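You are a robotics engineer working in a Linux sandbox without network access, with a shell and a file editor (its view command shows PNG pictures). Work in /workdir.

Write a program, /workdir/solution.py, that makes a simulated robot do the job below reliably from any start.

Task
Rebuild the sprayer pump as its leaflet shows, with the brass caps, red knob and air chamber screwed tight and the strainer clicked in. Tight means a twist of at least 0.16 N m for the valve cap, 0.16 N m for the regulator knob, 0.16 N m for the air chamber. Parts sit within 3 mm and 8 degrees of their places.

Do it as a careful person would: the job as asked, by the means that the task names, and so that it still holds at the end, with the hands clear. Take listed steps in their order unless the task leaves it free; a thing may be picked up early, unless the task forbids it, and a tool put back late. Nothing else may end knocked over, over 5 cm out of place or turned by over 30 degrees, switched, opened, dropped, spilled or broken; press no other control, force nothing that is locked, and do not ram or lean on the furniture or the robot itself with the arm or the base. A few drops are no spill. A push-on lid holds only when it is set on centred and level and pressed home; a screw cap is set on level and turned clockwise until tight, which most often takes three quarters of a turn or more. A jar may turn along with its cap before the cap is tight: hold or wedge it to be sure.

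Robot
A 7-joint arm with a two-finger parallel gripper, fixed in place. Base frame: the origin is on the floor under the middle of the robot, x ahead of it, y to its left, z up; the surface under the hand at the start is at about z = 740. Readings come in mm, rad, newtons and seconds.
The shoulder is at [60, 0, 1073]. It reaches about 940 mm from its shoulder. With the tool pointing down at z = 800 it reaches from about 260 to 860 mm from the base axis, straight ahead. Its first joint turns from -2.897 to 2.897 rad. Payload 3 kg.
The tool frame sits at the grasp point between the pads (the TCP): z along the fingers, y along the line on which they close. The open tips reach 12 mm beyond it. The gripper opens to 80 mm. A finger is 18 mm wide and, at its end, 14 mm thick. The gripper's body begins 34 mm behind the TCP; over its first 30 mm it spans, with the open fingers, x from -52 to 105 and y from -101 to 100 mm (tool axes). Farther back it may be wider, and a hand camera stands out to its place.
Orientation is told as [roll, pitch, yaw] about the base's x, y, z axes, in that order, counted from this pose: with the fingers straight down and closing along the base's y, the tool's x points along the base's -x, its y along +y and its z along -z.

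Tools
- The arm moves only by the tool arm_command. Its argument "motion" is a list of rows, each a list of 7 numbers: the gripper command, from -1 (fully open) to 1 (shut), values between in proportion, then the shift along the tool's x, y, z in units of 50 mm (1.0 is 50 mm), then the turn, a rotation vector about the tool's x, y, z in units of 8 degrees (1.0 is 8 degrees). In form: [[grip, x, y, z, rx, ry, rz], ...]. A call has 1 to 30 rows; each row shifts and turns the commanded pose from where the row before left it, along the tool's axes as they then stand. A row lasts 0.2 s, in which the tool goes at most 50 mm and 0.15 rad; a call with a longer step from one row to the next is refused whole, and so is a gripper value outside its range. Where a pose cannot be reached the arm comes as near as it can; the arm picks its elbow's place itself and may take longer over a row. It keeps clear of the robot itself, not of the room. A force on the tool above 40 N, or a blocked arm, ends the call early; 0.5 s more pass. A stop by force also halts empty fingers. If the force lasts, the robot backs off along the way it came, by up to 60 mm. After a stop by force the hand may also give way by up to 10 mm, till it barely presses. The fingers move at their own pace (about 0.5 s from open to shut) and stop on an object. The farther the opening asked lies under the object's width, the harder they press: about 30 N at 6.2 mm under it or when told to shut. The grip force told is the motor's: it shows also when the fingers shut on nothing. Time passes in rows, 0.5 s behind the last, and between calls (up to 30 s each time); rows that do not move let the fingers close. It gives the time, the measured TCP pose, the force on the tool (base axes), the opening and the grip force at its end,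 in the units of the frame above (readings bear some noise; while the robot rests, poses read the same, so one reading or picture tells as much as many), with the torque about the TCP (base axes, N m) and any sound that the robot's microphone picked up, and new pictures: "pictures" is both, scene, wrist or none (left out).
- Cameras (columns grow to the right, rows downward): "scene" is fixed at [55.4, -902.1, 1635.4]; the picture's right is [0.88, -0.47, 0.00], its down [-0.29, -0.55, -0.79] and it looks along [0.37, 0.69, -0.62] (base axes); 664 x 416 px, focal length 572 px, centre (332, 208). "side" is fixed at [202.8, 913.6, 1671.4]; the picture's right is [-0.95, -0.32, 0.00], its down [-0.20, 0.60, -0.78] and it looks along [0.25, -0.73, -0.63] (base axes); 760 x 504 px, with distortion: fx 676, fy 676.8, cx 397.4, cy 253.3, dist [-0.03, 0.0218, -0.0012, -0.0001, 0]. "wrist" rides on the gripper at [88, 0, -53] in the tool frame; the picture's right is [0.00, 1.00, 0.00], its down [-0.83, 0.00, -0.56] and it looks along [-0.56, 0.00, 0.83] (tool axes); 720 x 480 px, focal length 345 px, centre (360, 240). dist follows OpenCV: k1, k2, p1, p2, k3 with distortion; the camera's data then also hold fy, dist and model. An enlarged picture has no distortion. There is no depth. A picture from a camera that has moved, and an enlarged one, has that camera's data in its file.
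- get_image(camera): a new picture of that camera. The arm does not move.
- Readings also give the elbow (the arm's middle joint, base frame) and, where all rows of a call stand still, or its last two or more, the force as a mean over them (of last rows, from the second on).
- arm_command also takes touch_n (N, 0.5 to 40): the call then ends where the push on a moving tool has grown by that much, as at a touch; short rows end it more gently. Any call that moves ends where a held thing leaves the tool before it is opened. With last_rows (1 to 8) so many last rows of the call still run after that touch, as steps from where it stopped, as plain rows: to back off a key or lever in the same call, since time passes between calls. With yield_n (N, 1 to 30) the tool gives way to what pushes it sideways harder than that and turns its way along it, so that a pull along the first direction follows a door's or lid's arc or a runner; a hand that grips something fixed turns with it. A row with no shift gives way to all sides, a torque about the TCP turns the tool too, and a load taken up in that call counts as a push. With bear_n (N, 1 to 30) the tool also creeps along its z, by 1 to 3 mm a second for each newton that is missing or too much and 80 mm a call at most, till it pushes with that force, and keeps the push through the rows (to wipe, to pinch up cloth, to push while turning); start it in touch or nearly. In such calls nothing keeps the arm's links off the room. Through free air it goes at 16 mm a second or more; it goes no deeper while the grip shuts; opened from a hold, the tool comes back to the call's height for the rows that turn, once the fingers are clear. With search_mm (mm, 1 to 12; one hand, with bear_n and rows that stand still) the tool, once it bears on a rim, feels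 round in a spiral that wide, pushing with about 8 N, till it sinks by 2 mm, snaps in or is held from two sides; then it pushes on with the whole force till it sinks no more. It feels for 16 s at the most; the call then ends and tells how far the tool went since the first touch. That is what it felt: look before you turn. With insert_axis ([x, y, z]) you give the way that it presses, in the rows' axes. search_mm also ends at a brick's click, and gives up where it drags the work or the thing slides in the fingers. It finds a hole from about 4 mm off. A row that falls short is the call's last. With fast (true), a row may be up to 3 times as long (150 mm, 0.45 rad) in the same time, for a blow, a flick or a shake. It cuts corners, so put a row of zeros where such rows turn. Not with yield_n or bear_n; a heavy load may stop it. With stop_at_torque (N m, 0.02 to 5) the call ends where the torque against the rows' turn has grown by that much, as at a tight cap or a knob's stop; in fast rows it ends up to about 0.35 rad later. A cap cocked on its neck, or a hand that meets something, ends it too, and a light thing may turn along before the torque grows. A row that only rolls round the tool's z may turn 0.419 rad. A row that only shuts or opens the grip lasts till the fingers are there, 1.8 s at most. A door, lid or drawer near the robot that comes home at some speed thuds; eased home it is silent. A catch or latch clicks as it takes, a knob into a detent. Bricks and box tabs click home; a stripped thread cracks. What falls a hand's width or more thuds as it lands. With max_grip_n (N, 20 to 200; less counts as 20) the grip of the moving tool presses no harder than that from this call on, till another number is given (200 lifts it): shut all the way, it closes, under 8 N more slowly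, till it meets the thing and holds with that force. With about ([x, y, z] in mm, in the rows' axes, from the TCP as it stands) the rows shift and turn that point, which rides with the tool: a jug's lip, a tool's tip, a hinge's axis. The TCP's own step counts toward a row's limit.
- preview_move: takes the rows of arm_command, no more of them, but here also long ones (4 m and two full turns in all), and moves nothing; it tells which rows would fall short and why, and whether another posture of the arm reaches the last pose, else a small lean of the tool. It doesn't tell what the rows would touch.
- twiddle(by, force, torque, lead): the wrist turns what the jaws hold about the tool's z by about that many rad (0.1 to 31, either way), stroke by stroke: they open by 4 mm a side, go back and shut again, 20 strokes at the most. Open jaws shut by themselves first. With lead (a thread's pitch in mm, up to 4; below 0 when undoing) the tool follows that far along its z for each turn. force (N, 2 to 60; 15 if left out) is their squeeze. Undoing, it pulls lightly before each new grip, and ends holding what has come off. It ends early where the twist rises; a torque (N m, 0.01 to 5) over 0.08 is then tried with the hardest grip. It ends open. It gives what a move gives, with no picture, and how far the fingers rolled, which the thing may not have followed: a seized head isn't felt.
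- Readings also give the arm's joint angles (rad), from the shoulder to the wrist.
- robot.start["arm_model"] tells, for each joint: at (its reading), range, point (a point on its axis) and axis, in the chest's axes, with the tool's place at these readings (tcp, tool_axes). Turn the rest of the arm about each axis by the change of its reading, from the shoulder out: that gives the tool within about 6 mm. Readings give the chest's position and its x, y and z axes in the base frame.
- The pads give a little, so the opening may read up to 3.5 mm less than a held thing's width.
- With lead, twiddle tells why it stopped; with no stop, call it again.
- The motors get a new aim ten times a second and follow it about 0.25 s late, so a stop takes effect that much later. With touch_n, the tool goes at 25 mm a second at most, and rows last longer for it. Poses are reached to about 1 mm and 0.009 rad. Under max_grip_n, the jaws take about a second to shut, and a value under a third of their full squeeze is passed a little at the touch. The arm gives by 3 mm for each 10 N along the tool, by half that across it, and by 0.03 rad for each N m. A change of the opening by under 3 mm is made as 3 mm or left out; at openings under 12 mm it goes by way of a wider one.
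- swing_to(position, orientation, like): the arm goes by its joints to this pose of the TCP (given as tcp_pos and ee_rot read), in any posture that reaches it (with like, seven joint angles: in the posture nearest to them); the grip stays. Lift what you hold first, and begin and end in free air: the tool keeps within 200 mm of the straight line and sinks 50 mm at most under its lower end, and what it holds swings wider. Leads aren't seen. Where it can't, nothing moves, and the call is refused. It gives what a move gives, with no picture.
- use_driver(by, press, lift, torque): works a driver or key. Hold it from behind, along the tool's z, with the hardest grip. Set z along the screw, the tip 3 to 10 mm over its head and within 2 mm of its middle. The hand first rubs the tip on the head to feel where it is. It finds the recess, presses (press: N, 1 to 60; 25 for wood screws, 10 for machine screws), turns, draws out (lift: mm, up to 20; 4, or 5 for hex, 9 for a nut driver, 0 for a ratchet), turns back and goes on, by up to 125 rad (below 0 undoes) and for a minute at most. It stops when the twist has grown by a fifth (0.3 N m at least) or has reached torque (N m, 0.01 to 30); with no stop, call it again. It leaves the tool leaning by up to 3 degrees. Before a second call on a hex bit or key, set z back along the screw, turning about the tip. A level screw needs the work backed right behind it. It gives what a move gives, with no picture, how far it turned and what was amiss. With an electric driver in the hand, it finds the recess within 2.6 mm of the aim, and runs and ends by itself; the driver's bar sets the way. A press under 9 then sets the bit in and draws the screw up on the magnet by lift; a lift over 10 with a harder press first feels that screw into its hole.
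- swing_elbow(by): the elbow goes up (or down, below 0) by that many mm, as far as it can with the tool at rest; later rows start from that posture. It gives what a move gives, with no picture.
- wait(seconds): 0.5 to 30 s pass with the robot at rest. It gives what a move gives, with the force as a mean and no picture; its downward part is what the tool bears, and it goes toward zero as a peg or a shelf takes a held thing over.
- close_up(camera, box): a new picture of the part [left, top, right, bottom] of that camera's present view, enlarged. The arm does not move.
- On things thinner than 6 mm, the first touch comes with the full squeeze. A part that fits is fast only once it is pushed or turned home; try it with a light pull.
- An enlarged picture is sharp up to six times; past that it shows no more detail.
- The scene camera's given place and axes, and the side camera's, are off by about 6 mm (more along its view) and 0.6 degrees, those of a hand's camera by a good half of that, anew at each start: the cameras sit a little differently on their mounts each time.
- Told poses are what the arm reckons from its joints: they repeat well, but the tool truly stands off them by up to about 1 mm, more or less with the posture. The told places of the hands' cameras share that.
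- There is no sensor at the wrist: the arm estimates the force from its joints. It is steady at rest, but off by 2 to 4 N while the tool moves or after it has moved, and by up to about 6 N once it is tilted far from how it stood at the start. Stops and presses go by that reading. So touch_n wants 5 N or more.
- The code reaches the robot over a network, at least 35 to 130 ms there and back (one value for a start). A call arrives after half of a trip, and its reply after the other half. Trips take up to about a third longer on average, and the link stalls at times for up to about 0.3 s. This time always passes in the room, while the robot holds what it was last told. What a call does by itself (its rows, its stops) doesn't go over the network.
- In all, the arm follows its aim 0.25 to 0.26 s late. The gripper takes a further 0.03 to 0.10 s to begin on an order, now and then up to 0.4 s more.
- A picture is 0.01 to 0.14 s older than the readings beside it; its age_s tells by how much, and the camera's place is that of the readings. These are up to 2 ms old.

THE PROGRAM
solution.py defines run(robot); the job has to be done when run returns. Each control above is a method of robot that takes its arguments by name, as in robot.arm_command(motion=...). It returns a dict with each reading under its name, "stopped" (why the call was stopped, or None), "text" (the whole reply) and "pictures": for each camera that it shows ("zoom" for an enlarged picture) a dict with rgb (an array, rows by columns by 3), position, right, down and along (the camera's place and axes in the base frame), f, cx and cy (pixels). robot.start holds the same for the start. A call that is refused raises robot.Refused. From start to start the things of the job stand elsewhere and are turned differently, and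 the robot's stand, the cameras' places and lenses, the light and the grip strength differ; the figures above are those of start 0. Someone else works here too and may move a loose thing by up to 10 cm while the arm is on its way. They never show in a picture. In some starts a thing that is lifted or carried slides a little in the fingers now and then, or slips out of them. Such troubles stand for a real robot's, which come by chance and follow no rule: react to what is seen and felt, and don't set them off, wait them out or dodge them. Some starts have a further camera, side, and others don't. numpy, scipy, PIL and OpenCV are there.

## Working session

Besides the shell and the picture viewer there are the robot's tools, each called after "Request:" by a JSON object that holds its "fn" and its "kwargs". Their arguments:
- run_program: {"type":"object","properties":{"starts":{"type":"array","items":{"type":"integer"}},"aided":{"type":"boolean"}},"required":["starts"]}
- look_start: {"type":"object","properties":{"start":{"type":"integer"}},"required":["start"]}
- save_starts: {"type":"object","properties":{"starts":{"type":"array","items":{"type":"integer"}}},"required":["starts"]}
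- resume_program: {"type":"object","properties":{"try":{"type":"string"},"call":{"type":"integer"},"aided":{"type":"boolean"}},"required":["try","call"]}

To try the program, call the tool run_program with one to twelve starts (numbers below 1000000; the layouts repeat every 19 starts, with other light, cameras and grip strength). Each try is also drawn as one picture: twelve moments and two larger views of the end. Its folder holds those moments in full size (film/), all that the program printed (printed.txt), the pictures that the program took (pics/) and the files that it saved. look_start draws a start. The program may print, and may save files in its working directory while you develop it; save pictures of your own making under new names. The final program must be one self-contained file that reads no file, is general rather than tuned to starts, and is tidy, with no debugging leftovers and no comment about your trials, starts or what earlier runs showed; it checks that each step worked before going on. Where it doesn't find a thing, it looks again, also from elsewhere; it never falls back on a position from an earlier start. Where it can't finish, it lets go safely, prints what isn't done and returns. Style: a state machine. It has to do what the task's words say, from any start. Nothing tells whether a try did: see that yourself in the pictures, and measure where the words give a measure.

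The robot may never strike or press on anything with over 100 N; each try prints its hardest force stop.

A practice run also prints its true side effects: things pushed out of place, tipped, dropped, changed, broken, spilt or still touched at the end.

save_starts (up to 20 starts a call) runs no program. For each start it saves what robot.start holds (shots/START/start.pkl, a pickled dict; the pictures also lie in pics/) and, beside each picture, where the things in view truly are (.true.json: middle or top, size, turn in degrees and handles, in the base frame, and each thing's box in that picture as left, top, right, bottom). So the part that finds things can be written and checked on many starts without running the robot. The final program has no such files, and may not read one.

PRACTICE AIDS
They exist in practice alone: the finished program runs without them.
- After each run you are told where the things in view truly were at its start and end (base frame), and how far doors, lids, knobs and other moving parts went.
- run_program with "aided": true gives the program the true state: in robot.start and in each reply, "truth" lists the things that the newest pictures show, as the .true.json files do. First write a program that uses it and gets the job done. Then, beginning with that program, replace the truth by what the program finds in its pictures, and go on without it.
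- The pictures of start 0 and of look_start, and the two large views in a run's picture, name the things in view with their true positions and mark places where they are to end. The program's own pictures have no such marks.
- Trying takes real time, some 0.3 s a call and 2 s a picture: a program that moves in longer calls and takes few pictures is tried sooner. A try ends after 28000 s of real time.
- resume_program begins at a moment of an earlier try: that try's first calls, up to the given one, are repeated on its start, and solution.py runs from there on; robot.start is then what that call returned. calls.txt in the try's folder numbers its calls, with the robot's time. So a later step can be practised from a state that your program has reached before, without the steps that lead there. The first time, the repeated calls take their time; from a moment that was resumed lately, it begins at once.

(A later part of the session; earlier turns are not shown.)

View /workdir/dev/m037a.png

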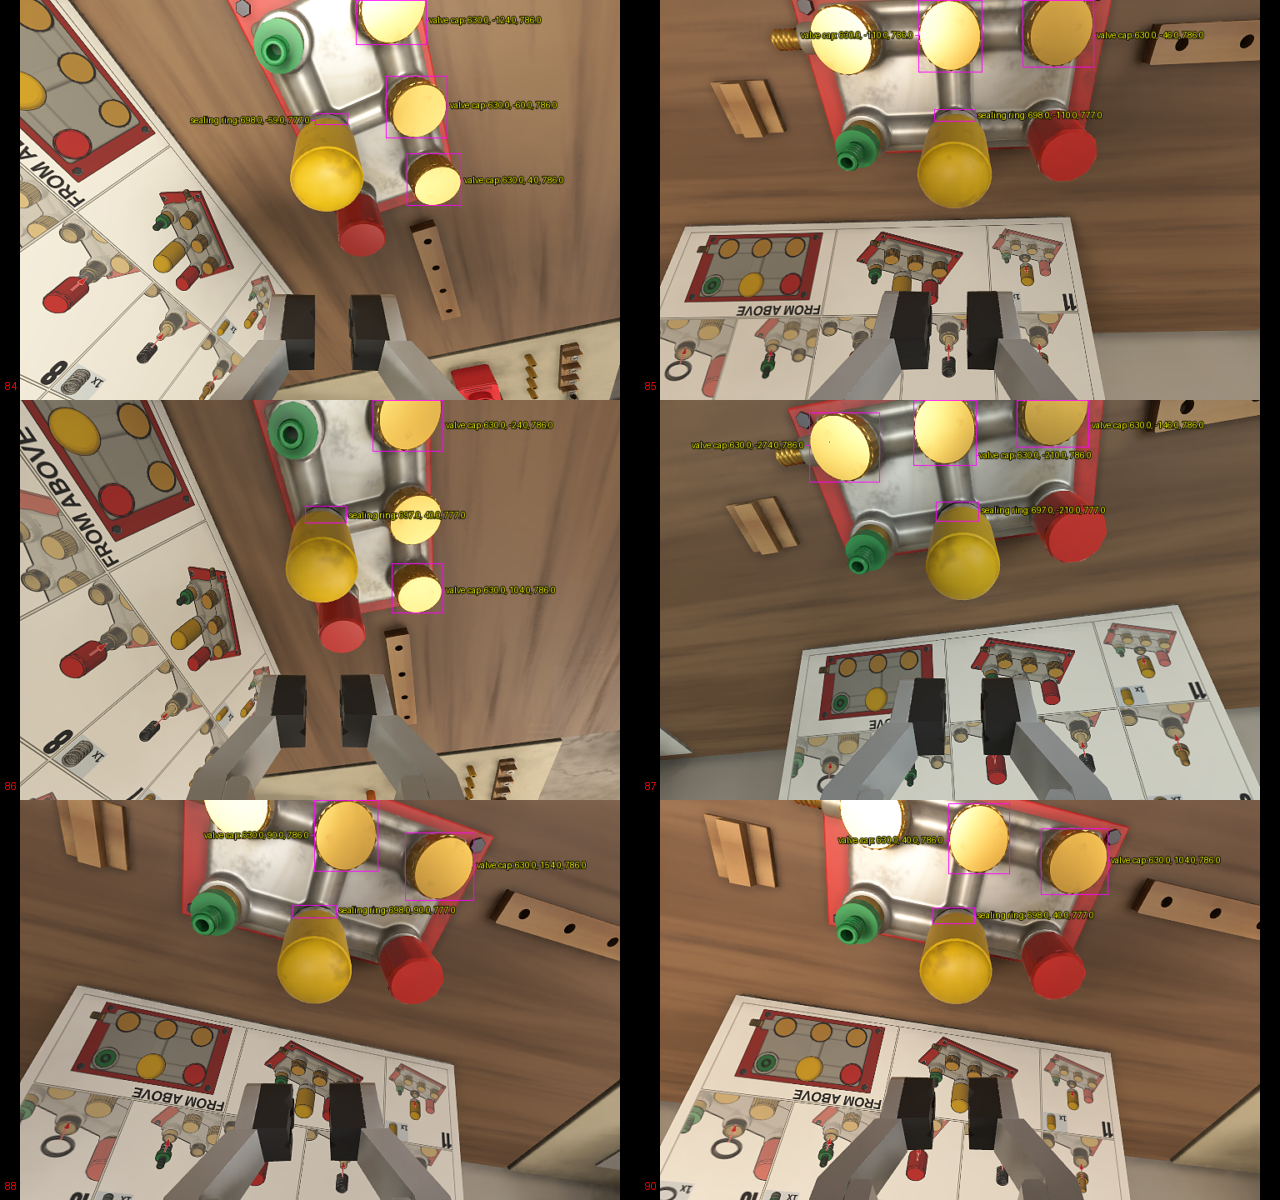

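View /workdir/dev/m037b.png

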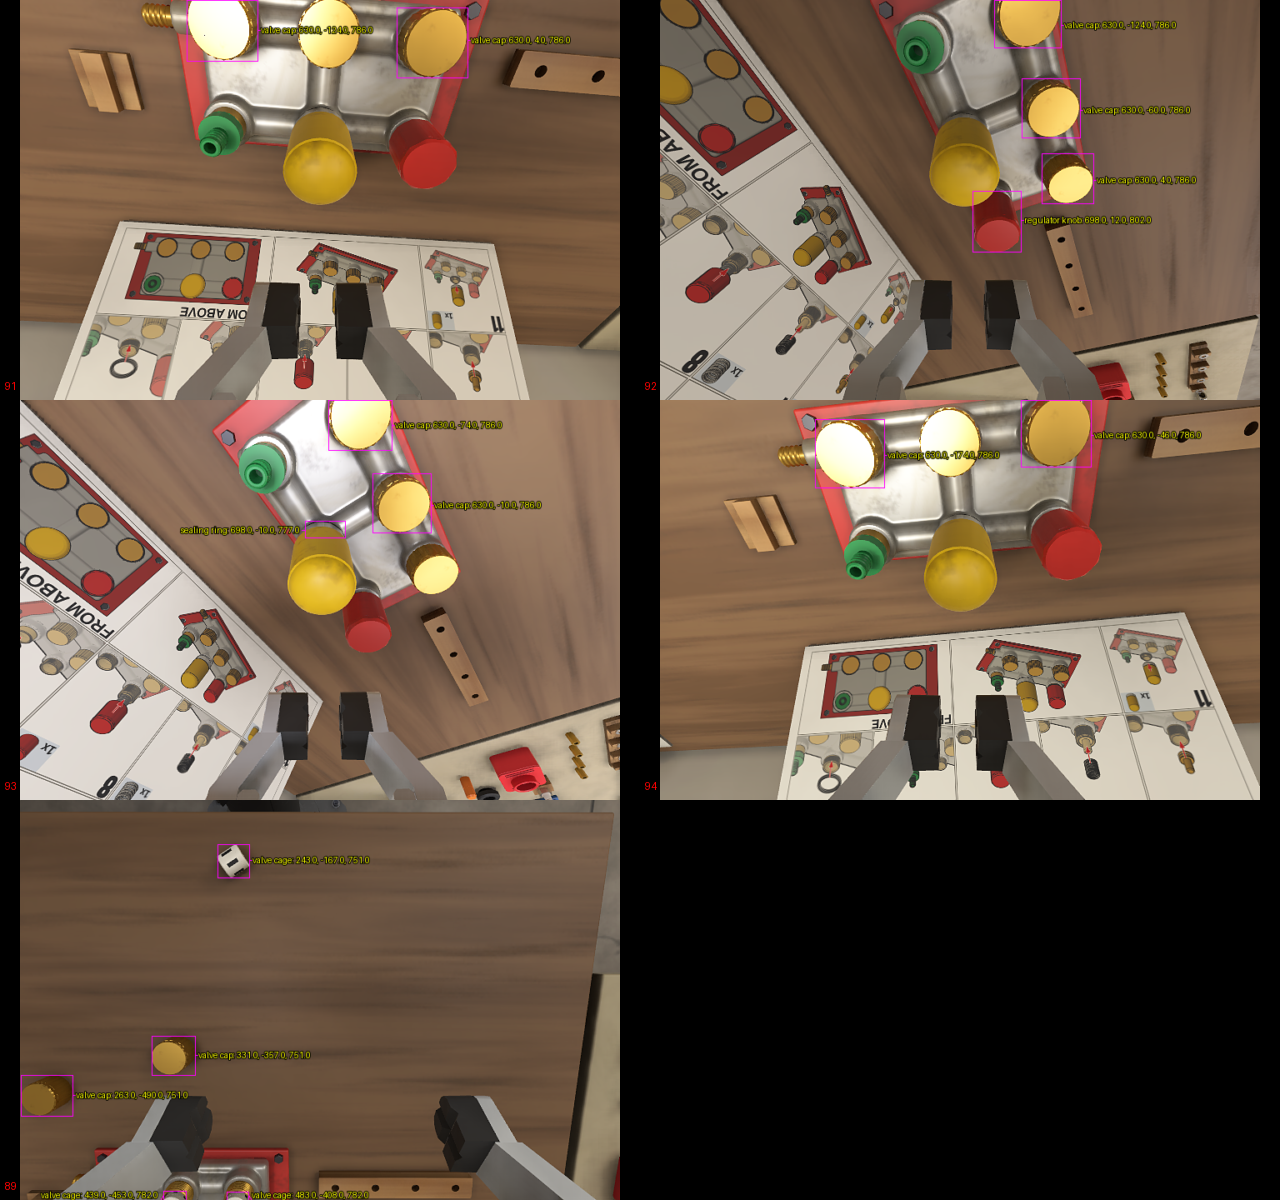

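```bash
cd /workdir; wc -l src/*.py; cat src/10_core.py src/20_arm.py
```

```text
    96 src/10_core.py
   237 src/20_arm.py
    82 src/30_view.py
   142 src/35_parts.py
   122 src/40_pump.py
   329 src/45_station.py
   136 src/50_bench.py
    53 src/55_stray.py
   348 src/60_plan.py
   636 src/70_job.py
  2181 total
"""Rebuilds the sprayer pump from its loose parts, in the order of its leaflet.

Lengths are in mm, angles in rad. The tool is always held with its closing axis level, so that
its orientation is a yaw about the vertical and a pitch about that axis (above 0: camera side up).
"""
from dataclasses import dataclass, field, replace
from enum import Enum, auto
from functools import cached_property, lru_cache
from itertools import islice, product

import cv2
import numpy as np
from scipy.ndimage import gaussian_filter1d, map_coordinates
from scipy.optimize import least_squares
from scipy.spatial import cKDTree
from scipy.spatial.transform import Rotation

# ------------------------------------------------------------------------------------ geometry

UP = np.array([0.0, 0.0, 1.0])
TABLE_Z = 740.0
SHOULDER_X = 60.0
YAW_MIDDLE = 0.78                       # the middle of the last joint's range, counted from the arm's bearing
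CAMERA_AT = np.array([88.0, 0.0, -53.0])
CAMERA_AXES = np.array([[0.0, -0.827, -0.562], [1.0, 0.0, 0.0], [0.0, -0.562, 0.827]])
TIP = 12.0                              # how far the fingertips reach beyond the TCP


def unit(v):
    return v / np.linalg.norm(v, axis=-1, keepdims=True)


def wrap(angle):
    return (angle + np.pi) % (2 * np.pi) - np.pi


def level(angle):
    """The level unit vector of a bearing."""
    return np.array([np.cos(angle), np.sin(angle), 0.0])


def turn_z(angle):
    c, s = np.cos(angle), np.sin(angle)
    return np.array([[c, -s, 0.0], [s, c, 0.0], [0.0, 0.0, 1.0]])


def tool_axes(yaw, pitch=0.0):
    c, s = np.cos(pitch), np.sin(pitch)
    return turn_z(yaw) @ np.array([[-c, 0.0, -s], [0.0, 1.0, 0.0], [s, 0.0, -c]])


def bearing(point):
    return np.arctan2(point[1], point[0] - SHOULDER_X)


def at_height(point, z):
    return np.array([point[0], point[1], z], float)


def apart(a, b):
    """The level distance of two points."""
    return float(np.hypot(a[0] - b[0], a[1] - b[1]))


def circle(count):
    angles = np.arange(count) * 2 * np.pi / count
    return np.column_stack([np.cos(angles), np.sin(angles), np.zeros(count)])


def corners(low, high):
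    return np.array([(x, y, z) for x in (low[0], high[0]) for y in (low[1], high[1]) for z in (low[2], high[2])], float)


def lattice(low, high, spacing):
    """Points all over the surface of a box."""
    ticks = [np.linspace(a, b, int(np.ceil((b - a) / spacing)) + 1) for a, b in zip(low, high)]
    points = np.stack(np.meshgrid(*ticks), axis=-1).reshape(-1, 3)
    return points[np.any((points == low) | (points == high), axis=1)]


def make_pose(pos, yaw, pitch=0.0):
    return np.array([*pos, yaw, pitch], float)


def raised(pose, by):
    return pose + (0.0, 0.0, by, 0.0, 0.0)


def camera_pose(eye, yaw, pitch):
    """The pose that puts the hand camera at eye."""
    return make_pose(eye - tool_axes(yaw, pitch) @ CAMERA_AT, yaw, pitch)


class Trouble(Exception):
    """A step did not go as planned."""


# ------------------------------------------------------------------------------------- the arm

# Balls that fill the forearm: the share of the way from wrist to elbow, and how far they stand out to its left.
FOREARM = ((0.0, -12.0), (0.0, 35.0), (0.0, 75.0), (0.15, 0.0), (0.15, 65.0), (0.3, 50.0), (0.45, 20.0), (0.6, 0.0),
           (0.8, 0.0))
BOWL = np.vstack([circle(int(26 * np.cos(angle))) * np.cos(angle) - UP * np.sin(angle)
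                  for angle in np.arange(0.0, 1.5, 0.24)])      # the lower half of a unit ball


class Kinematics:
    """Works out postures from the arm's model, with the elbow up."""

    def __init__(self, start):
        model, chest = start["arm_model"], np.array(start["chest position"], float)
        axes = np.array(start["chest axes"], float)
        self.at, self.limits = np.array(model["at"]), np.array(model["range"]) + (0.06, -0.06)
        self.limits[2:5] = (-1.0, 1.0), (0.62, self.limits[3, 1]), (-1.4, 1.4)  # elbow up and bent, wrist not flipped
        self.points, self.axes = chest + np.array(model["point"]) @ axes, np.array(model["axis"]) @ axes
        self.tcp, self.tool = chest + np.array(model["tcp"]) @ axes, (np.array(model["tool_axes"]) @ axes).T

    def forward(self, joints):
        """The joints' points and axes, the TCP and the tool's axes."""
        turns = Rotation.from_rotvec(self.axes * (joints - self.at)[:, None]).as_matrix()
        turn, shift, points, axes = np.eye(3), np.zeros(3), [], []
        for point, axis, own in zip(self.points, self.axes, turns):
            points.append(turn @ point + shift)
            axes.append(turn @ axis)
            turn = turn @ own
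            shift = points[-1] - turn @ point
        return np.array(points), np.array(axes), turn @ self.tcp + shift, turn @ self.tool

    def too_far(self, pose):
        """A quick test for poses that the stretched arm cannot reach."""
        along = tool_axes(*pose[3:])[:, 2]
        span = pose[:3] - 207.0 * along - self.points[0]
        return np.hypot(span @ along, np.linalg.norm(np.cross(span, along)) - 88.0) > 716.5

    def solve(self, pose, joints=None):
        """The joint angles for a pose, starting from given ones; None if it is out of reach."""
        if joints is None:
            nearer = pose[:3] - 0.25 * apart(pose, self.points[0]) * level(bearing(pose)) + UP * 60.0
            level_tool = make_pose(nearer, pose[3])
            joints = np.array([bearing(pose), 0.3, 0.0, 2.0, 0.0, 0.85, bearing(pose) - pose[3]])
            for share in (0.0, 0.5):
                joints = self.approach(level_tool + share * (pose - level_tool), joints, 5)[0]
        joints, reached = self.approach(pose, joints, 30)
        return joints if reached else None

    def reaches_past(self, pose, by):
        """Whether a pose is within reach with some millimetres to spare."""
        return self.solve(pose + (*level(bearing(pose)) * by, 0.0, 0.0)) is not None

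    def approach(self, pose, joints, rounds):
        goal = tool_axes(*pose[3:])
        for _ in range(rounds):
            points, axes, tcp, tool = self.forward(joints)
            miss = np.r_[(pose[:3] - tcp) / 300.0, Rotation.from_matrix(goal @ tool.T).as_rotvec()]
            if np.linalg.norm(miss) < 0.002:
                return joints, True
            at_limit = np.min(abs(joints[:, None] - self.limits), axis=1) < 1e-6
            ease = np.where(at_limit, 0.2, 1.0) * (1, 1, 0.3, 1, 1, 1, 1)
            slopes = np.hstack([np.cross(axes, tcp - points) / 300.0, axes]).T * ease
            step = slopes.T @ np.linalg.solve(slopes @ slopes.T + 1e-4 * np.eye(6), miss) * ease
            joints = np.clip(joints + step / max(1.0, abs(step).max() / 0.35), *self.limits.T)
        return joints, False

    def links(self, joints):
        """Points on the underside of the forearm and the wrist."""
        points, axes, _, _ = self.forward(joints)
        elbow, wrist, head = points[3], points[5], points[6] - axes[6] * ((points[6] - points[5]) @ axes[6])
        middles = [(wrist + (elbow - wrist) * share + axes[5] * aside, 60.0) for share, aside in FOREARM]
        middles += [(head + axes[6] * along, 52.0) for along in (-15.0, 30.0, 70.0)]
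        return np.vstack([middle + radius * BOWL for middle, radius in middles])


class Arm:
    """Absolute moves on top of the robot's relative rows.

    aim is the commanded pose, width the commanded opening and span the width of a firmly held part.
    """

    def __init__(self, robot):
        self.robot, self.heard = robot, ""
        self.read(robot.start)
        self.take_stock()
        self.width, self.span = self.opening, None

    def read(self, reply):
        self.reply = reply
        self.pos = np.array(reply["tcp_pos"], float)
        self.axes = Rotation.from_euler("xyz", reply["ee_rot"]).as_matrix() @ tool_axes(0.0)
        self.joints = np.array(reply["joint angles"], float)
        self.opening = reply["opening"]
        self.force = np.array(reply.get("mean force", reply["wrist_force"]), float)
        self.heard += str(reply.get("heard", ""))
        return reply

    def take_stock(self):
        """Takes the measured pose for the commanded one, after a call that ended who knows where."""
        near = bearing(self.pos) - self.joints[6]
        yaw = near + wrap(np.arctan2(-self.axes[0, 1], self.axes[1, 1]) - near)
        self.aim = make_pose(self.pos, yaw, np.arctan2(self.axes[2, 0], -self.axes[2, 2]))

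    def anchor(self, joints=None):
        """Sets the robot's commanded pose to the one counted here, in a given posture. Only in free air."""
        joints = self.joints if joints is None else joints
        self.read(self.robot.swing_to(position=self.aim[:3].tolist(), like=joints.tolist(),
                                      orientation=[0.0, float(self.aim[4]), float(wrap(self.aim[3]))]))

    def row(self, shift=(0.0, 0.0, 0.0), turn=(0.0, 0.0, 0.0)):
        grip = np.clip(1.0 - self.width / 40.0, -1.0, 1.0)
        return [float(v) for v in (grip, *np.divide(shift, 50.0), *np.divide(turn, np.radians(8.0)))]

    def rows_through(self, poses, step):
        rows, last = [], self.aim
        for pose in poses:
            change = pose - last
            count = int(np.ceil(max(np.linalg.norm(change[:3]) / step, np.hypot(*change[3:]) / 0.14, 1e-6)))
            for i in range(count):
                a, b = last + change * i / count, last + change * (i + 1) / count
                axes = tool_axes(*a[3:])
                turn = Rotation.from_matrix(axes.T @ tool_axes(*b[3:])).as_rotvec()
                rows.append(self.row(axes.T @ (b - a)[:3], turn))
            last = pose
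        return rows

    def send(self, rows, **options):
        """Runs rows; gives the reason why they were cut short, if they were."""
        for i in range(0, len(rows), 30):
            stopped = self.read(self.robot.arm_command(motion=rows[i:i + 30], **options))["stopped"]
            if self.span is not None and not self.holding():
                raise Trouble("the part has slipped out of the fingers")
            if "out of reach" in self.reply["text"]:
                raise Trouble("the arm fell short of its goal")
            if stopped:
                return stopped
        return None

    def follow(self, *poses, step=45.0, rest=0):
        """Goes through free air by way of poses, then rests for some rows."""
        stopped = self.send(self.rows_through(poses, step) + [self.row()] * rest)
        self.aim = poses[-1].copy()
        if stopped:
            raise Trouble(stopped)

    def rise(self, by, step=10.0, rest=0):
        self.follow(raised(self.aim, by), step=step, rest=rest)

    def lower(self, z, touch, step):
        """Goes straight down till the TCP is at a height; tells whether a touch of so many newtons came first."""
        goal = raised(self.aim, z - self.pos[2])
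        touched = self.send(self.rows_through([goal], step), touch_n=touch) is not None
        self.aim = raised(goal, self.pos[2] - goal[2]) if touched else goal
        return touched

    def push(self, by, rest):
        """Presses on downward by some millimetres, unless a jolt cuts that short."""
        goal = raised(self.aim, -by)
        jolted = self.send(self.rows_through([goal], by + 1.0) + [self.row()] * rest)
        self.aim = raised(goal, self.pos[2] - goal[2]) if jolted else goal

    def land(self, z, touch=9.0):
        """Goes slowly down to a height, or onto what lies in the way; gives the height reached."""
        self.push(1.5 if self.lower(z, touch, 1.5) else 0.0, rest=1)
        return self.pos[2]

    def ease_off(self):
        """Stops pressing down."""
        if self.aim[2] < self.pos[2] - 0.5:
            self.rise(self.pos[2] - self.aim[2], step=3.0)

    def settle(self, pos, within=0.3):
        """Nudges the tool, against the joints' friction, till it stands at pos."""
        for _ in range(4):
            miss = pos - self.pos
            if np.linalg.norm(miss * (1.0, 1.0, 0.5)) < within:
                break
            self.follow(self.aim + (*miss * 0.8, 0.0, 0.0), rest=1)

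    def feel_for_hole(self, push, radius):
        """Bears down and feels round for the way in."""
        self.send([self.row()] * 3, bear_n=push, search_mm=radius)
        self.take_stock()

    def twiddle(self, **how):
        """Turns what stands between the fingers; gives the reason why it stopped, if it did."""
        stopped = self.read(self.robot.twiddle(**how))["stopped"]
        self.take_stock()
        self.width = self.opening
        return stopped

    def roll_to(self, angle):
        """Turns the hand about its own axis till the last joint stands at an angle."""
        turn = angle - self.joints[6]
        count = int(abs(turn) / 0.3) + 1
        stopped = self.send([self.row(turn=(0.0, 0.0, turn / count))] * count + [self.row()])
        self.take_stock()
        if stopped:
            raise Trouble(stopped)

    def feel_twist(self, least):
        """Grips hard and turns clockwise by small steps; tells whether the thing bears that twist."""
        self.width = 0.0
        self.send([self.row()] * 3)
        idle, twist = self.reply["ft_torque"][2], 0.0
        for _ in range(6):
            stopped = self.send([self.row(turn=(0.0, 0.0, 0.01)), self.row(), self.row()])
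            twist = self.reply["ft_torque"][2] - idle
            if stopped or twist >= least:
                break
        self.take_stock()
        return twist >= least

    def open(self, width):
        self.width, self.span = min(width, 80.0), None
        self.send([self.row()])

    def close(self, span):
        """Shuts the fingers firmly on a thing of that width; tells whether they hold such a thing."""
        self.width = span - 7.0
        self.send([self.row()] * 2)
        self.span = span if span - 4.0 < self.opening < span + 2.0 else None
        return self.span is not None

    def seize(self):
        """Shuts the fingers slowly on a thing of any width; tells whether it comes along under a light pull."""
        self.width = 0.0
        jolted = self.send([self.row()] * 4, max_grip_n=20.0)
        self.width = self.opening if jolted else 0.0
        self.send([self.row()], max_grip_n=200.0)
        self.take_stock()
        self.span = 6.0 if self.opening > 3.0 and not jolted else None
        return self.span is not None and not self.lower(self.pos[2] + 20.0, 14.0, 3.0)

    def holding(self):
        return self.span is not None and self.opening > self.span - 4.0
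```

```bash
cd /workdir && cat src/60_plan.py; cat runs/037_start89/printed.txt | cut -c1-150 | head -50
```

```text
# ------------------------------------------------------------------------------------ planning

# How each kind is held to be fitted: the height of the fingertips over its foot, and its width there.
FIT_HOLD = {SEAT: (4.5, 22.0), BALL: (4.0, 16.0), CAGE: (15.5, 22.0), CAP: (6.0, 36.8), PLUNGER: (14.0, 11.8),
            SPRING: (8.0, 20.6), KNOB: (16.0, 37.0), STRAINER: (33.5, 13.0), RING: (6.0, 7.0), CHAMBER: (38.0, 43.8)}
RING_WALL = 16.3        # the ring is pinched by its wall, this far from its middle
# The stretch of each kind, along its axis, by which it is moved about the table.
WAIST = {SEAT: (0.5, 8.5), BALL: (5.5, 10.5), CAGE: (1.0, 21.0), CAP: (1.0, 21.0), PLUNGER: (0.5, 10.0),
         SPRING: (1.0, 21.0), KNOB: (2.0, 38.0), STRAINER: (22.0, 31.0), RING: (0.0, 4.0), CHAMBER: (2.0, 58.0)}
# How far each kind may lean when it is let go and still come to stand, or to lie.
STANDS_FROM = {SEAT: 0.8, CAGE: 0.45, CAP: 0.6, PLUNGER: 0.6, SPRING: 0.45, KNOB: 0.35, STRAINER: 0.08, CHAMBER: 0.08}
LIES_FROM = {CAGE: 0.45, CAP: 0.3, KNOB: 0.45}
MARGINS = (7.0, 4.5, 2.5, 1.0)
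PITCHES = np.arange(-5, 12) * 0.1
PAD_SPOTS = np.array([(0.0, 0.0, 1.0), (0.0, 0.0, 7.0), (-5.0, 0.0, 8.5), (3.0, 0.0, 9.5), (6.0, 0.0, 9.5)])
HAND_BODY = np.vstack([lattice((-32.0, -102.0, -100.0), (32.0, 102.0, -34.0), 13.0),
                       lattice((-25.0, -32.0, -40.0), (25.0, 25.0, 4.0), 12.0) @ CAMERA_AXES.T + CAMERA_AT,
                       lattice((32.0, -15.0, -110.0), (80.0, 15.0, -68.0), 15.0),
                       lattice((-52.0, -40.0, -110.0), (-32.0, 40.0, -44.0), 13.0)])


@lru_cache(maxsize=64)
def hand_points(opening):
    """Points all over the hand, in the tool's frame."""
    finger = np.vstack([lattice((-9.0, 0.0, -5.0), (9.0, 14.0, TIP), 4.7)] + [
        lattice((-10.0, 0.0, z), (10.0, 14.0 + (-5.0 - z) * 0.68, z), 6.0) for z in (-11.0, -18.0, -26.0)])
    finger = finger + (0.0, opening / 2, 0.0)
    return np.vstack([finger, finger * (1.0, -1.0, 1.0), HAND_BODY])


def placed(points, pose):
    return pose[:3] + points @ tool_axes(*pose[3:]).T


def lowest_tip(pitch):
    """How far the fingertips reach below the TCP."""
    return TIP * np.cos(pitch) + 9.0 * abs(np.sin(pitch))


def in_hand(part, pos, axes):
    """A part's place in the tool's frame."""
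    return replace(part, centre=(part.centre - pos) @ axes, axis=part.axis @ axes)


def in_room(held, pos, axes):
    return replace(held, centre=pos + axes @ held.centre, axis=axes @ held.axis)


def yaws_round(point, step=np.radians(10.0)):
    """All yaws, the most comfortable at a point first."""
    turns = np.arange(-np.pi, np.pi, step) + YAW_MIDDLE
    return bearing(point) + turns[np.argsort(abs(turns))]


def yaw_at(point, yaw):
    """The same yaw, counted so that the last joint gets to it at a point."""
    middle = bearing(point) + YAW_MIDDLE
    return middle + wrap(yaw - middle)


class Purpose(Enum):
    FIT = auto()        # the part goes straight to the pump
    STAND = auto()      # it is stood up on the table
    LAY = auto()        # it is upside down, and is laid on its side to be stood up next
    SHIFT = auto()      # it is put where it is easier to get at


@lru_cache(maxsize=None)
def hand_depth(pitch):
    """How far the hand's body reaches below the TCP."""
    return -np.min(HAND_BODY @ tool_axes(0.0, pitch)[2])


def resting_height(held, pitch):
    """The height of the TCP over the table at which a held part, or else the fingertips, all but touch it."""
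    return max(0.3 - in_room(held, np.zeros(3), tool_axes(0.0, pitch)).bottom, 1.5 + lowest_tip(pitch))


def turned_pitches(held, purpose, room):
    """The pitches from which a held part would come to stand, or to lie, each with its lean; the surest first.

    They leave so much room under the hand's body.
    """
    exact, leeway, drop = np.arctan2(held.axis[0], -held.axis[2]), STANDS_FROM[held.kind], 0.0
    if purpose is Purpose.LAY:
        exact, leeway, drop = exact - np.copysign(np.pi / 2, exact), LIES_FROM[held.kind], 6.0
    for lean in np.arange(0.0, leeway + 0.01, 0.04):
        pitch = exact - np.sign(exact) * lean
        if -0.7 < pitch < 1.25 and hand_depth(round(pitch, 2)) + room < resting_height(held, pitch) + drop:
            yield pitch, lean


@dataclass
class Grasp:
    purpose: Purpose
    pose: np.ndarray
    span: float         # the part's width between the pads
    merit: float
    opening: float      # between the fingers as they go down round the part


class Planner:
    """Finds grasps, places and ways on which the arm touches nothing."""

    def __init__(self, kinematics, bench):
        self.kinematics, self.bench = kinematics, bench
        self.thorough = False       # whether to search finely, and to make do with hardly any room

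    def terrains(self, blocks):
        return {margin: Terrain(self.bench.pump, blocks, margin) for margin in MARGINS + (0.1,) * self.thorough}

    def reaches(self, pose, terrain):
        """The joint angles for a pose, if there are any that keep the wrist and forearm clear."""
        joints = self.kinematics.solve(pose)
        return joints if joints is not None and terrain.shortfall(self.kinematics.links(joints)) <= 0 else None

    def best(self, grasps, terrains, accept=lambda grasp: True):
        """The best of some grasps, by merit and by the room round the open fingers."""
        rated = []
        for grasp in grasps:
            if self.kinematics.too_far(grasp.pose):
                continue
            fitting = []
            for margin, terrain in reversed(terrains.items()):
                opening = min(round(grasp.opening + 2.0 * np.clip(margin + 1.5, 2.0, 6.0)), 80)
                if terrain.shortfall(placed(hand_points(opening), grasp.pose)) > 0:
                    break
                fitting = [replace(grasp, merit=grasp.merit + 3.0 * np.log(margin), opening=opening)]
            rated += fitting
        for grasp in sorted(rated, key=lambda g: -g.merit)[:250]:
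            if self.reaches(grasp.pose, terrains[MARGINS[1]]) is not None and accept(grasp):
                return grasp
        return None

    def grasp(self, part, near_yaw=None, shift_only=False, without=()):
        """The best way to pick a part up, or None."""
        terrains = self.terrains(self.bench.blocks([part, *without]))

        def comfort(yaw):
            return -0.4 * abs(yaw - bearing(part.centre)) + (near_yaw is not None and abs(yaw - near_yaw) < 0.12)

        grasp = None
        if part.kind is RING or (part.upright and not shift_only):
            purpose = Purpose.SHIFT if shift_only else Purpose.FIT
            grasp = self.best(self.from_above(part, purpose, comfort), terrains,
                              lambda g: self.kinematics.reaches_past(g.pose, 10.0))
        elif not shift_only:
            grasp = self.best(self.turning(part, comfort), terrains)
        return grasp or self.best(self.slanted(part, Purpose.SHIFT, comfort) + self.endwise(part, comfort), terrains)

    def blockers(self, part):
        """The loose parts that must go before a part can be picked up, the nearest first."""
        others = [other for other in self.bench.loose if other is not part]
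        others.sort(key=lambda other: apart(other.centre, part.centre))
        for other in others[:5]:
            if self.grasp(part, without=[other]) is not None:
                return [other]
        grasp = self.grasp(part, without=others)
        if grasp is None:
            return []
        points = np.vstack([placed(hand_points(grasp.opening), grasp.pose),
                            self.kinematics.links(self.kinematics.solve(grasp.pose))])
        return [other for other in others
                if Terrain(self.bench.pump, self.bench.blocks_of(other), MARGINS[1]).shortfall(points) > 0]

    def from_above(self, part, purpose, comfort):
        """Grasps with the fingers straight down, as a part is held to be fitted."""
        tips, span = FIT_HOLD[part.kind]
        pos = part.at(max(tips, self.bench.pump.origin[2] + 1.3 - part.bottom) + TIP)
        return [Grasp(purpose, make_pose(pos + tool_axes(yaw)[:, 1] * aside, yaw), span, comfort(yaw), span)
                for yaw in yaws_round(pos) for aside in ((RING_WALL, -RING_WALL) if part.kind is RING else (0.0,))]

    def slanted(self, part, purpose, comfort):
        """Grasps at any slant that take a part by its waist. To shift a lying one, they may be a little askew."""
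        (low, high), span = WAIST[part.kind], 2.0 * part.kind.radius
        waist = np.array([part.at(height) for height in np.linspace(low, high, 29)])
        spots = waist[[14, 22] if high - low < 30.0 else [3, 11, 17, 22, 27]]
        if part.lying:
            skews = (0.0, -0.2, 0.2, -0.4, 0.4) if purpose is Purpose.SHIFT else (0.0,)
            along = np.arctan2(part.axis[1], part.axis[0])
            yaws = [(yaw_at(part.centre, along + turn + skew), abs(skew)) for turn in (0.0, np.pi) for skew in skews]
        else:
            yaws = [(yaw, 0.0) for yaw in yaws_round(part.centre, np.radians(3.0 if self.thorough else 10.0))]
        floor, points, grasps = part.bottom, part.points(), []
        for (yaw, skew), pitch in product(yaws, PITCHES):
            axes, room = tool_axes(yaw, pitch), span / np.cos(skew) + 18.0 * np.tan(skew)
            if self.kinematics.too_far(make_pose(part.centre - 15.0 * axes[:, 2], yaw, pitch)):
                continue
            merit = comfort(yaw) - 5.0 * skew - max(2.0 * pitch, -6.0 * pitch) * (purpose is Purpose.SHIFT)
            for spot, on_pad in product(spots, PAD_SPOTS * (np.copysign(1.0, pitch), 1.0, 1.0)):
                pos = spot - axes @ on_pad
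                pos[2] = max(pos[2], floor + 2.0 + lowest_tip(pitch))
                x, _, z = ((waist - pos) @ axes).T
                covered = np.mean((abs(x) < 8.5) & (z > -5.0) & (z < TIP - 1.0)) * (high - low)
                if covered >= 3.5 and np.min((points - pos) @ axes[:, 2]) > -30.0:
                    hold = 0.3 * min(covered, 12.0) - 0.06 * on_pad[2] - 0.05 * apart(spot, part.centre)
                    grasps.append(Grasp(purpose, make_pose(pos, yaw, pitch), span, merit + hold, room))
        return grasps

    def endwise(self, part, comfort):
        """Grasps that take a lying part by its ends. The pads sit off its axis, to bear on a hollow foot's wall."""
        yaws = [yaw_at(part.centre, np.arctan2(part.axis[1], part.axis[0]) + turn) for turn in (-np.pi / 2, np.pi / 2)]
        return [Grasp(Purpose.SHIFT, make_pose(part.centre - tool_axes(yaw, pitch) @ (-4.0, 0.0, 8.0), yaw, pitch),
                      part.kind.height, comfort(yaw) - 4.0 - 2.0 * abs(pitch), part.kind.height)
                for yaw, pitch in product(yaws, PITCHES) if part.lying]

    def at_port(self, part):
        """The best grasp on a part that stands on its port, with the fingers wide enough for one that leans."""
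        grasps = self.from_above(part, Purpose.SHIFT, lambda yaw: -0.4 * abs(yaw - bearing(part.centre)))
        grasps += [replace(grasp, merit=grasp.merit + 8.0, opening=grasp.opening + 14.0) for grasp in grasps]
        return self.best(grasps, self.terrains(self.bench.blocks()))

    def fishing(self, kind, cloud, tried):
        """The best grasp on a part that is known only as a cloud of points: a deep one, at a yaw not yet tried."""
        middle, terrains, grasps = cloud.mean(axis=0), self.terrains(self.bench.blocks()), []
        for yaw in yaws_round(middle):
            x, y, _ = ((cloud - middle) @ tool_axes(yaw)).T
            low, high = np.percentile(y, (2.0, 98.0))
            comfort = -0.4 * abs(yaw - bearing(middle)) - 4.0 * sum(abs(np.sin(yaw - old)) < 0.35 for old in tried)
            holds = [((low + high) / 2, max(high - low, 16.0), aside, -0.4 * abs(aside))
                     for aside in (0.0, -4.0, 4.0, -7.0, 7.0)]
            if kind is RING and np.mean((abs(x) < 9.0) & (abs(y - (low + high) / 2) < 9.0)) < 0.03:
                holds += [(low + 3.0, 7.0, 0.0, -12.0), (high - 3.0, 7.0, 0.0, -12.0)]  # by the wall: a last resort
            for (off, span, aside, hold), pitch, depth in product(holds, PITCHES[:-2], (-1.5, 1.0, 4.0, 8.0, 13.0)):
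                pos = middle + tool_axes(yaw, pitch) @ (aside, off, depth - TIP)
                merit = comfort + hold + 5.0 * np.log(depth + 2.5) - 0.1 * span - 3.0 * abs(pitch)
                grasps.append(Grasp(Purpose.SHIFT, make_pose(pos, yaw, pitch), span, merit, span))

        def can_shut(grasp):
            points = np.vstack([hand_points(round(grasp.span * share)) for share in (0.4, 0.7)])
            return terrains[min(terrains)].shortfall(placed(points, grasp.pose)) <= 0

        return self.best(grasps, terrains, can_shut)

    def turning(self, part, comfort):
        """Grasps from which a lying part can be stood up, or one that is upside down be laid on its side."""
        grasps = []
        for grasp in self.slanted(part, Purpose.LAY if part.inverted else Purpose.STAND, comfort):
            held = in_hand(part, grasp.pose[:3], tool_axes(*grasp.pose[3:]))
            for _, lean in islice(turned_pitches(held, grasp.purpose, 3.5), 1):
                grasps.append(replace(grasp, merit=grasp.merit - 3.0 * lean))
        return grasps

    def put_down(self, held, purpose, now):
        """The pose in which to let a held part go, at a clear spot within easy reach."""
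        pump = self.bench.pump
        room, clear = self.bench.terrain(32.0), self.bench.terrain(5.0)
        spots = [pump.place((x, y, 0.0)) for x in np.arange(-310.0, 0.0, 25.0) for y in np.arange(-380.0, 381.0, 25.0)]
        spots = [spot for spot in spots if 430.0 < np.hypot(*spot[:2]) < 690.0
                 and room.shortfall(spot + UP * 33.0 + np.vstack([circle(12) * held.kind.radius, np.zeros(3)])) <= 0]
        spots.sort(key=lambda spot: apart(spot, now) + 0.7 * apart(spot, pump.origin))
        pitches = [now[4]] if purpose is Purpose.SHIFT else [pitch for pitch, _ in turned_pitches(held, purpose, 2.0)]
        points, dead_ends = hand_points(round(2.0 * held.kind.radius + 14.0)), 0
        for pitch, spot in product(pitches, spots[:60]):
            height = resting_height(held, pitch)
            if purpose is Purpose.LAY:
                height = max(height, hand_depth(round(pitch, 2)) + 2.0)
            easiest = bearing(spot) + now[3] - bearing(now)
            for yaw in sorted(yaws_round(spot, np.radians(20.0)), key=lambda y: abs(y - easiest)):
                pose = make_pose(at_height(spot - tool_axes(yaw, pitch) @ held.centre, spot[2] + height), yaw, pitch)
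                if clear.shortfall(placed(points, pose)) > 0 or self.reaches(pose, clear) is None:
                    continue
                part = self.come_to_rest(in_room(held, pose[:3], tool_axes(yaw, pitch)), purpose)
                if dead_ends < 40 and not self.leads_on(part):
                    dead_ends += 1
                elif self.route(now, pose, 2.0 * held.kind.radius, held):
                    return pose
        raise Trouble("there is no room to put the part down")

    def leads_on(self, part):
        """Whether a part that is put down can be taken for its next handling."""
        if part.upright:
            return True
        return self.best(self.turning(part, lambda yaw: 0.0), self.terrains(self.bench.blocks())) is not None

    def come_to_rest(self, part, purpose):
        axis = UP if purpose is Purpose.STAND else part.laid() if purpose is Purpose.LAY else part.axis
        return replace(Part.resting(part.kind, part.centre, axis, self.bench.pump.origin[2]), trust=1.0)

    def stance(self, held, foot, opening, near_yaw):
        """The best upright pose that brings a held part's foot to a place on the pump, with room to let it go."""
        blocks = [block for block in self.bench.blocks() if apart(block.middle, self.bench.pump.local(foot)) > 5.0]
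        stances = [Grasp(Purpose.FIT, make_pose(foot - tool_axes(yaw) @ held.at(0.0), yaw), opening,
                         -0.4 * abs(yaw - near_yaw) - 0.3 * abs(yaw - bearing(foot)), opening - 5.0)
                   for yaw in yaws_round(foot)]
        stance = self.best(stances, self.terrains(blocks))
        if stance is None:
            raise Trouble("there is no room for the hand at the port")
        return stance.pose

    def look_pose(self, spot, yaw, opening, height, off):
        """A pose from which the hand camera looks down on a spot, from as near as it can to a level offset."""
        terrain = self.bench.airway()
        back = -level(bearing(spot))
        stances = [(yaw, 0.3), (yaw, 0.6), (bearing(spot), 0.3), (bearing(spot) + np.pi, 0.6), (bearing(spot), 0.0)]
        for aside, rise, (yaw, pitch) in product((0.0, 45.0, 90.0, 140.0), (0.0, 50.0, 100.0), stances):
            eye = spot + off + back * aside + UP * (height + rise)
            pose = camera_pose(eye, yaw, pitch)
            x, y, z = (spot - eye) @ tool_axes(yaw, pitch) @ CAMERA_AXES
            if (abs(x) < 0.6 * z and -0.42 * z < y < 0.05 * z
                    and not self.kinematics.too_far(pose - (*back * 12.0, 0.0, 0.0))
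                    and terrain.shortfall(placed(hand_points(round(opening)), pose)) <= 0
                    and self.reaches(pose, terrain) is not None):
                return pose
        raise Trouble("there is no place to look from")

    def route(self, start, goal, opening, held=None):
        """Poses that lead from start up, across and down to goal, as low as is safe; or None."""
        terrain = self.bench.airway()
        points = hand_points(round(opening))
        points = points if held is None else np.vstack([points, held.points()])

        def drawn_in(pose):
            return pose - (*level(bearing(pose)) * max(np.hypot(*pose[:2]) - 600.0, 0.0), 0.0, 0.0)

        def upright(pose):
            return make_pose(drawn_in(pose)[:3], pose[3])

        best = None
        for via in ([], [drawn_in(start)], [drawn_in(goal)], [drawn_in(start), drawn_in(goal)],
                    [upright(start), upright(goal)], [drawn_in(start), upright(start), upright(goal), drawn_in(goal)]):
            poses = self.skim([start, *via, goal], points, terrain)
            if poses is not None:
                rise = max(pose[2] for pose in poses) - max(start[2], goal[2], poses[0][2], poses[-1][2])
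                if best is None or rise < best[0]:
                    best = (rise, poses)
                if rise < 70.0:
                    break
        return None if best is None else best[1]

    def skim(self, waypoints, points, terrain):
        """Poses along waypoints, each raised till it clears the terrain; None if one is out of reach."""
        poses = [waypoints[0]]
        for a, b in zip(waypoints, waypoints[1:]):
            count = int(np.ceil(max(apart(a, b) / 14.0, np.hypot(*(b - a)[3:]) / 0.066, 1.0)))
            poses += [a + (b - a) * (i + 1) / count for i in range(count)]
        poses = np.array(poses)
        joints, needs = self.kinematics.solve(poses[0]), []
        for pose, turn in zip(poses, np.gradient(poses[:, 3] - bearing(poses.T))):
            pose = raised(pose, max(terrain.shortfall(placed(points, pose)), 0.0))
            joints = self.kinematics.solve(pose, joints)
            if joints is None or (joints[5] < 0.25 and abs(pose[4]) > 0.05 and abs(turn) > 0.015):
                return None             # a slanted tool that turns on a straight wrist would flip it
            needs.append(pose[2] + max(terrain.shortfall(self.kinematics.links(joints)), 0.0))
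        steps = abs(np.subtract.outer(np.arange(len(poses)), np.arange(len(poses))))
        poses[:, 2] = np.max(np.array(needs) - 9.0 * np.maximum(steps - 2, 0), axis=1)
        return [*poses[:-1:2], poses[-1]]
insert: the part has slipped out of the fingers
pick: there is no free way
pick: there is no free way
pick: there is no free way
pick: there is no free way
rescue: there is no free way
pick: there is no free way
rescue: there is no free way
pick: there is no free way
rescue: there is no free way
choose: no valve cage is in sight
the valve cage is not at its port
choose: no valve cage is in sight
the valve cage is not at its port
choose: no valve cage is in sight
not done: the valve cage at the valve 3 port
not done: the valve cap at the valve 1 port
not done: the valve cap at the valve 2 port
not done: the valve cap at the valve 3 port
not done: the regulator plunger at the regulator port
not done: the regulator spring at the regulator port
not done: the regulator knob at the regulator port
not done: the strainer at the inlet port
not done: the sealing ring at the chamber port
not done: the air chamber at the chamber port
```

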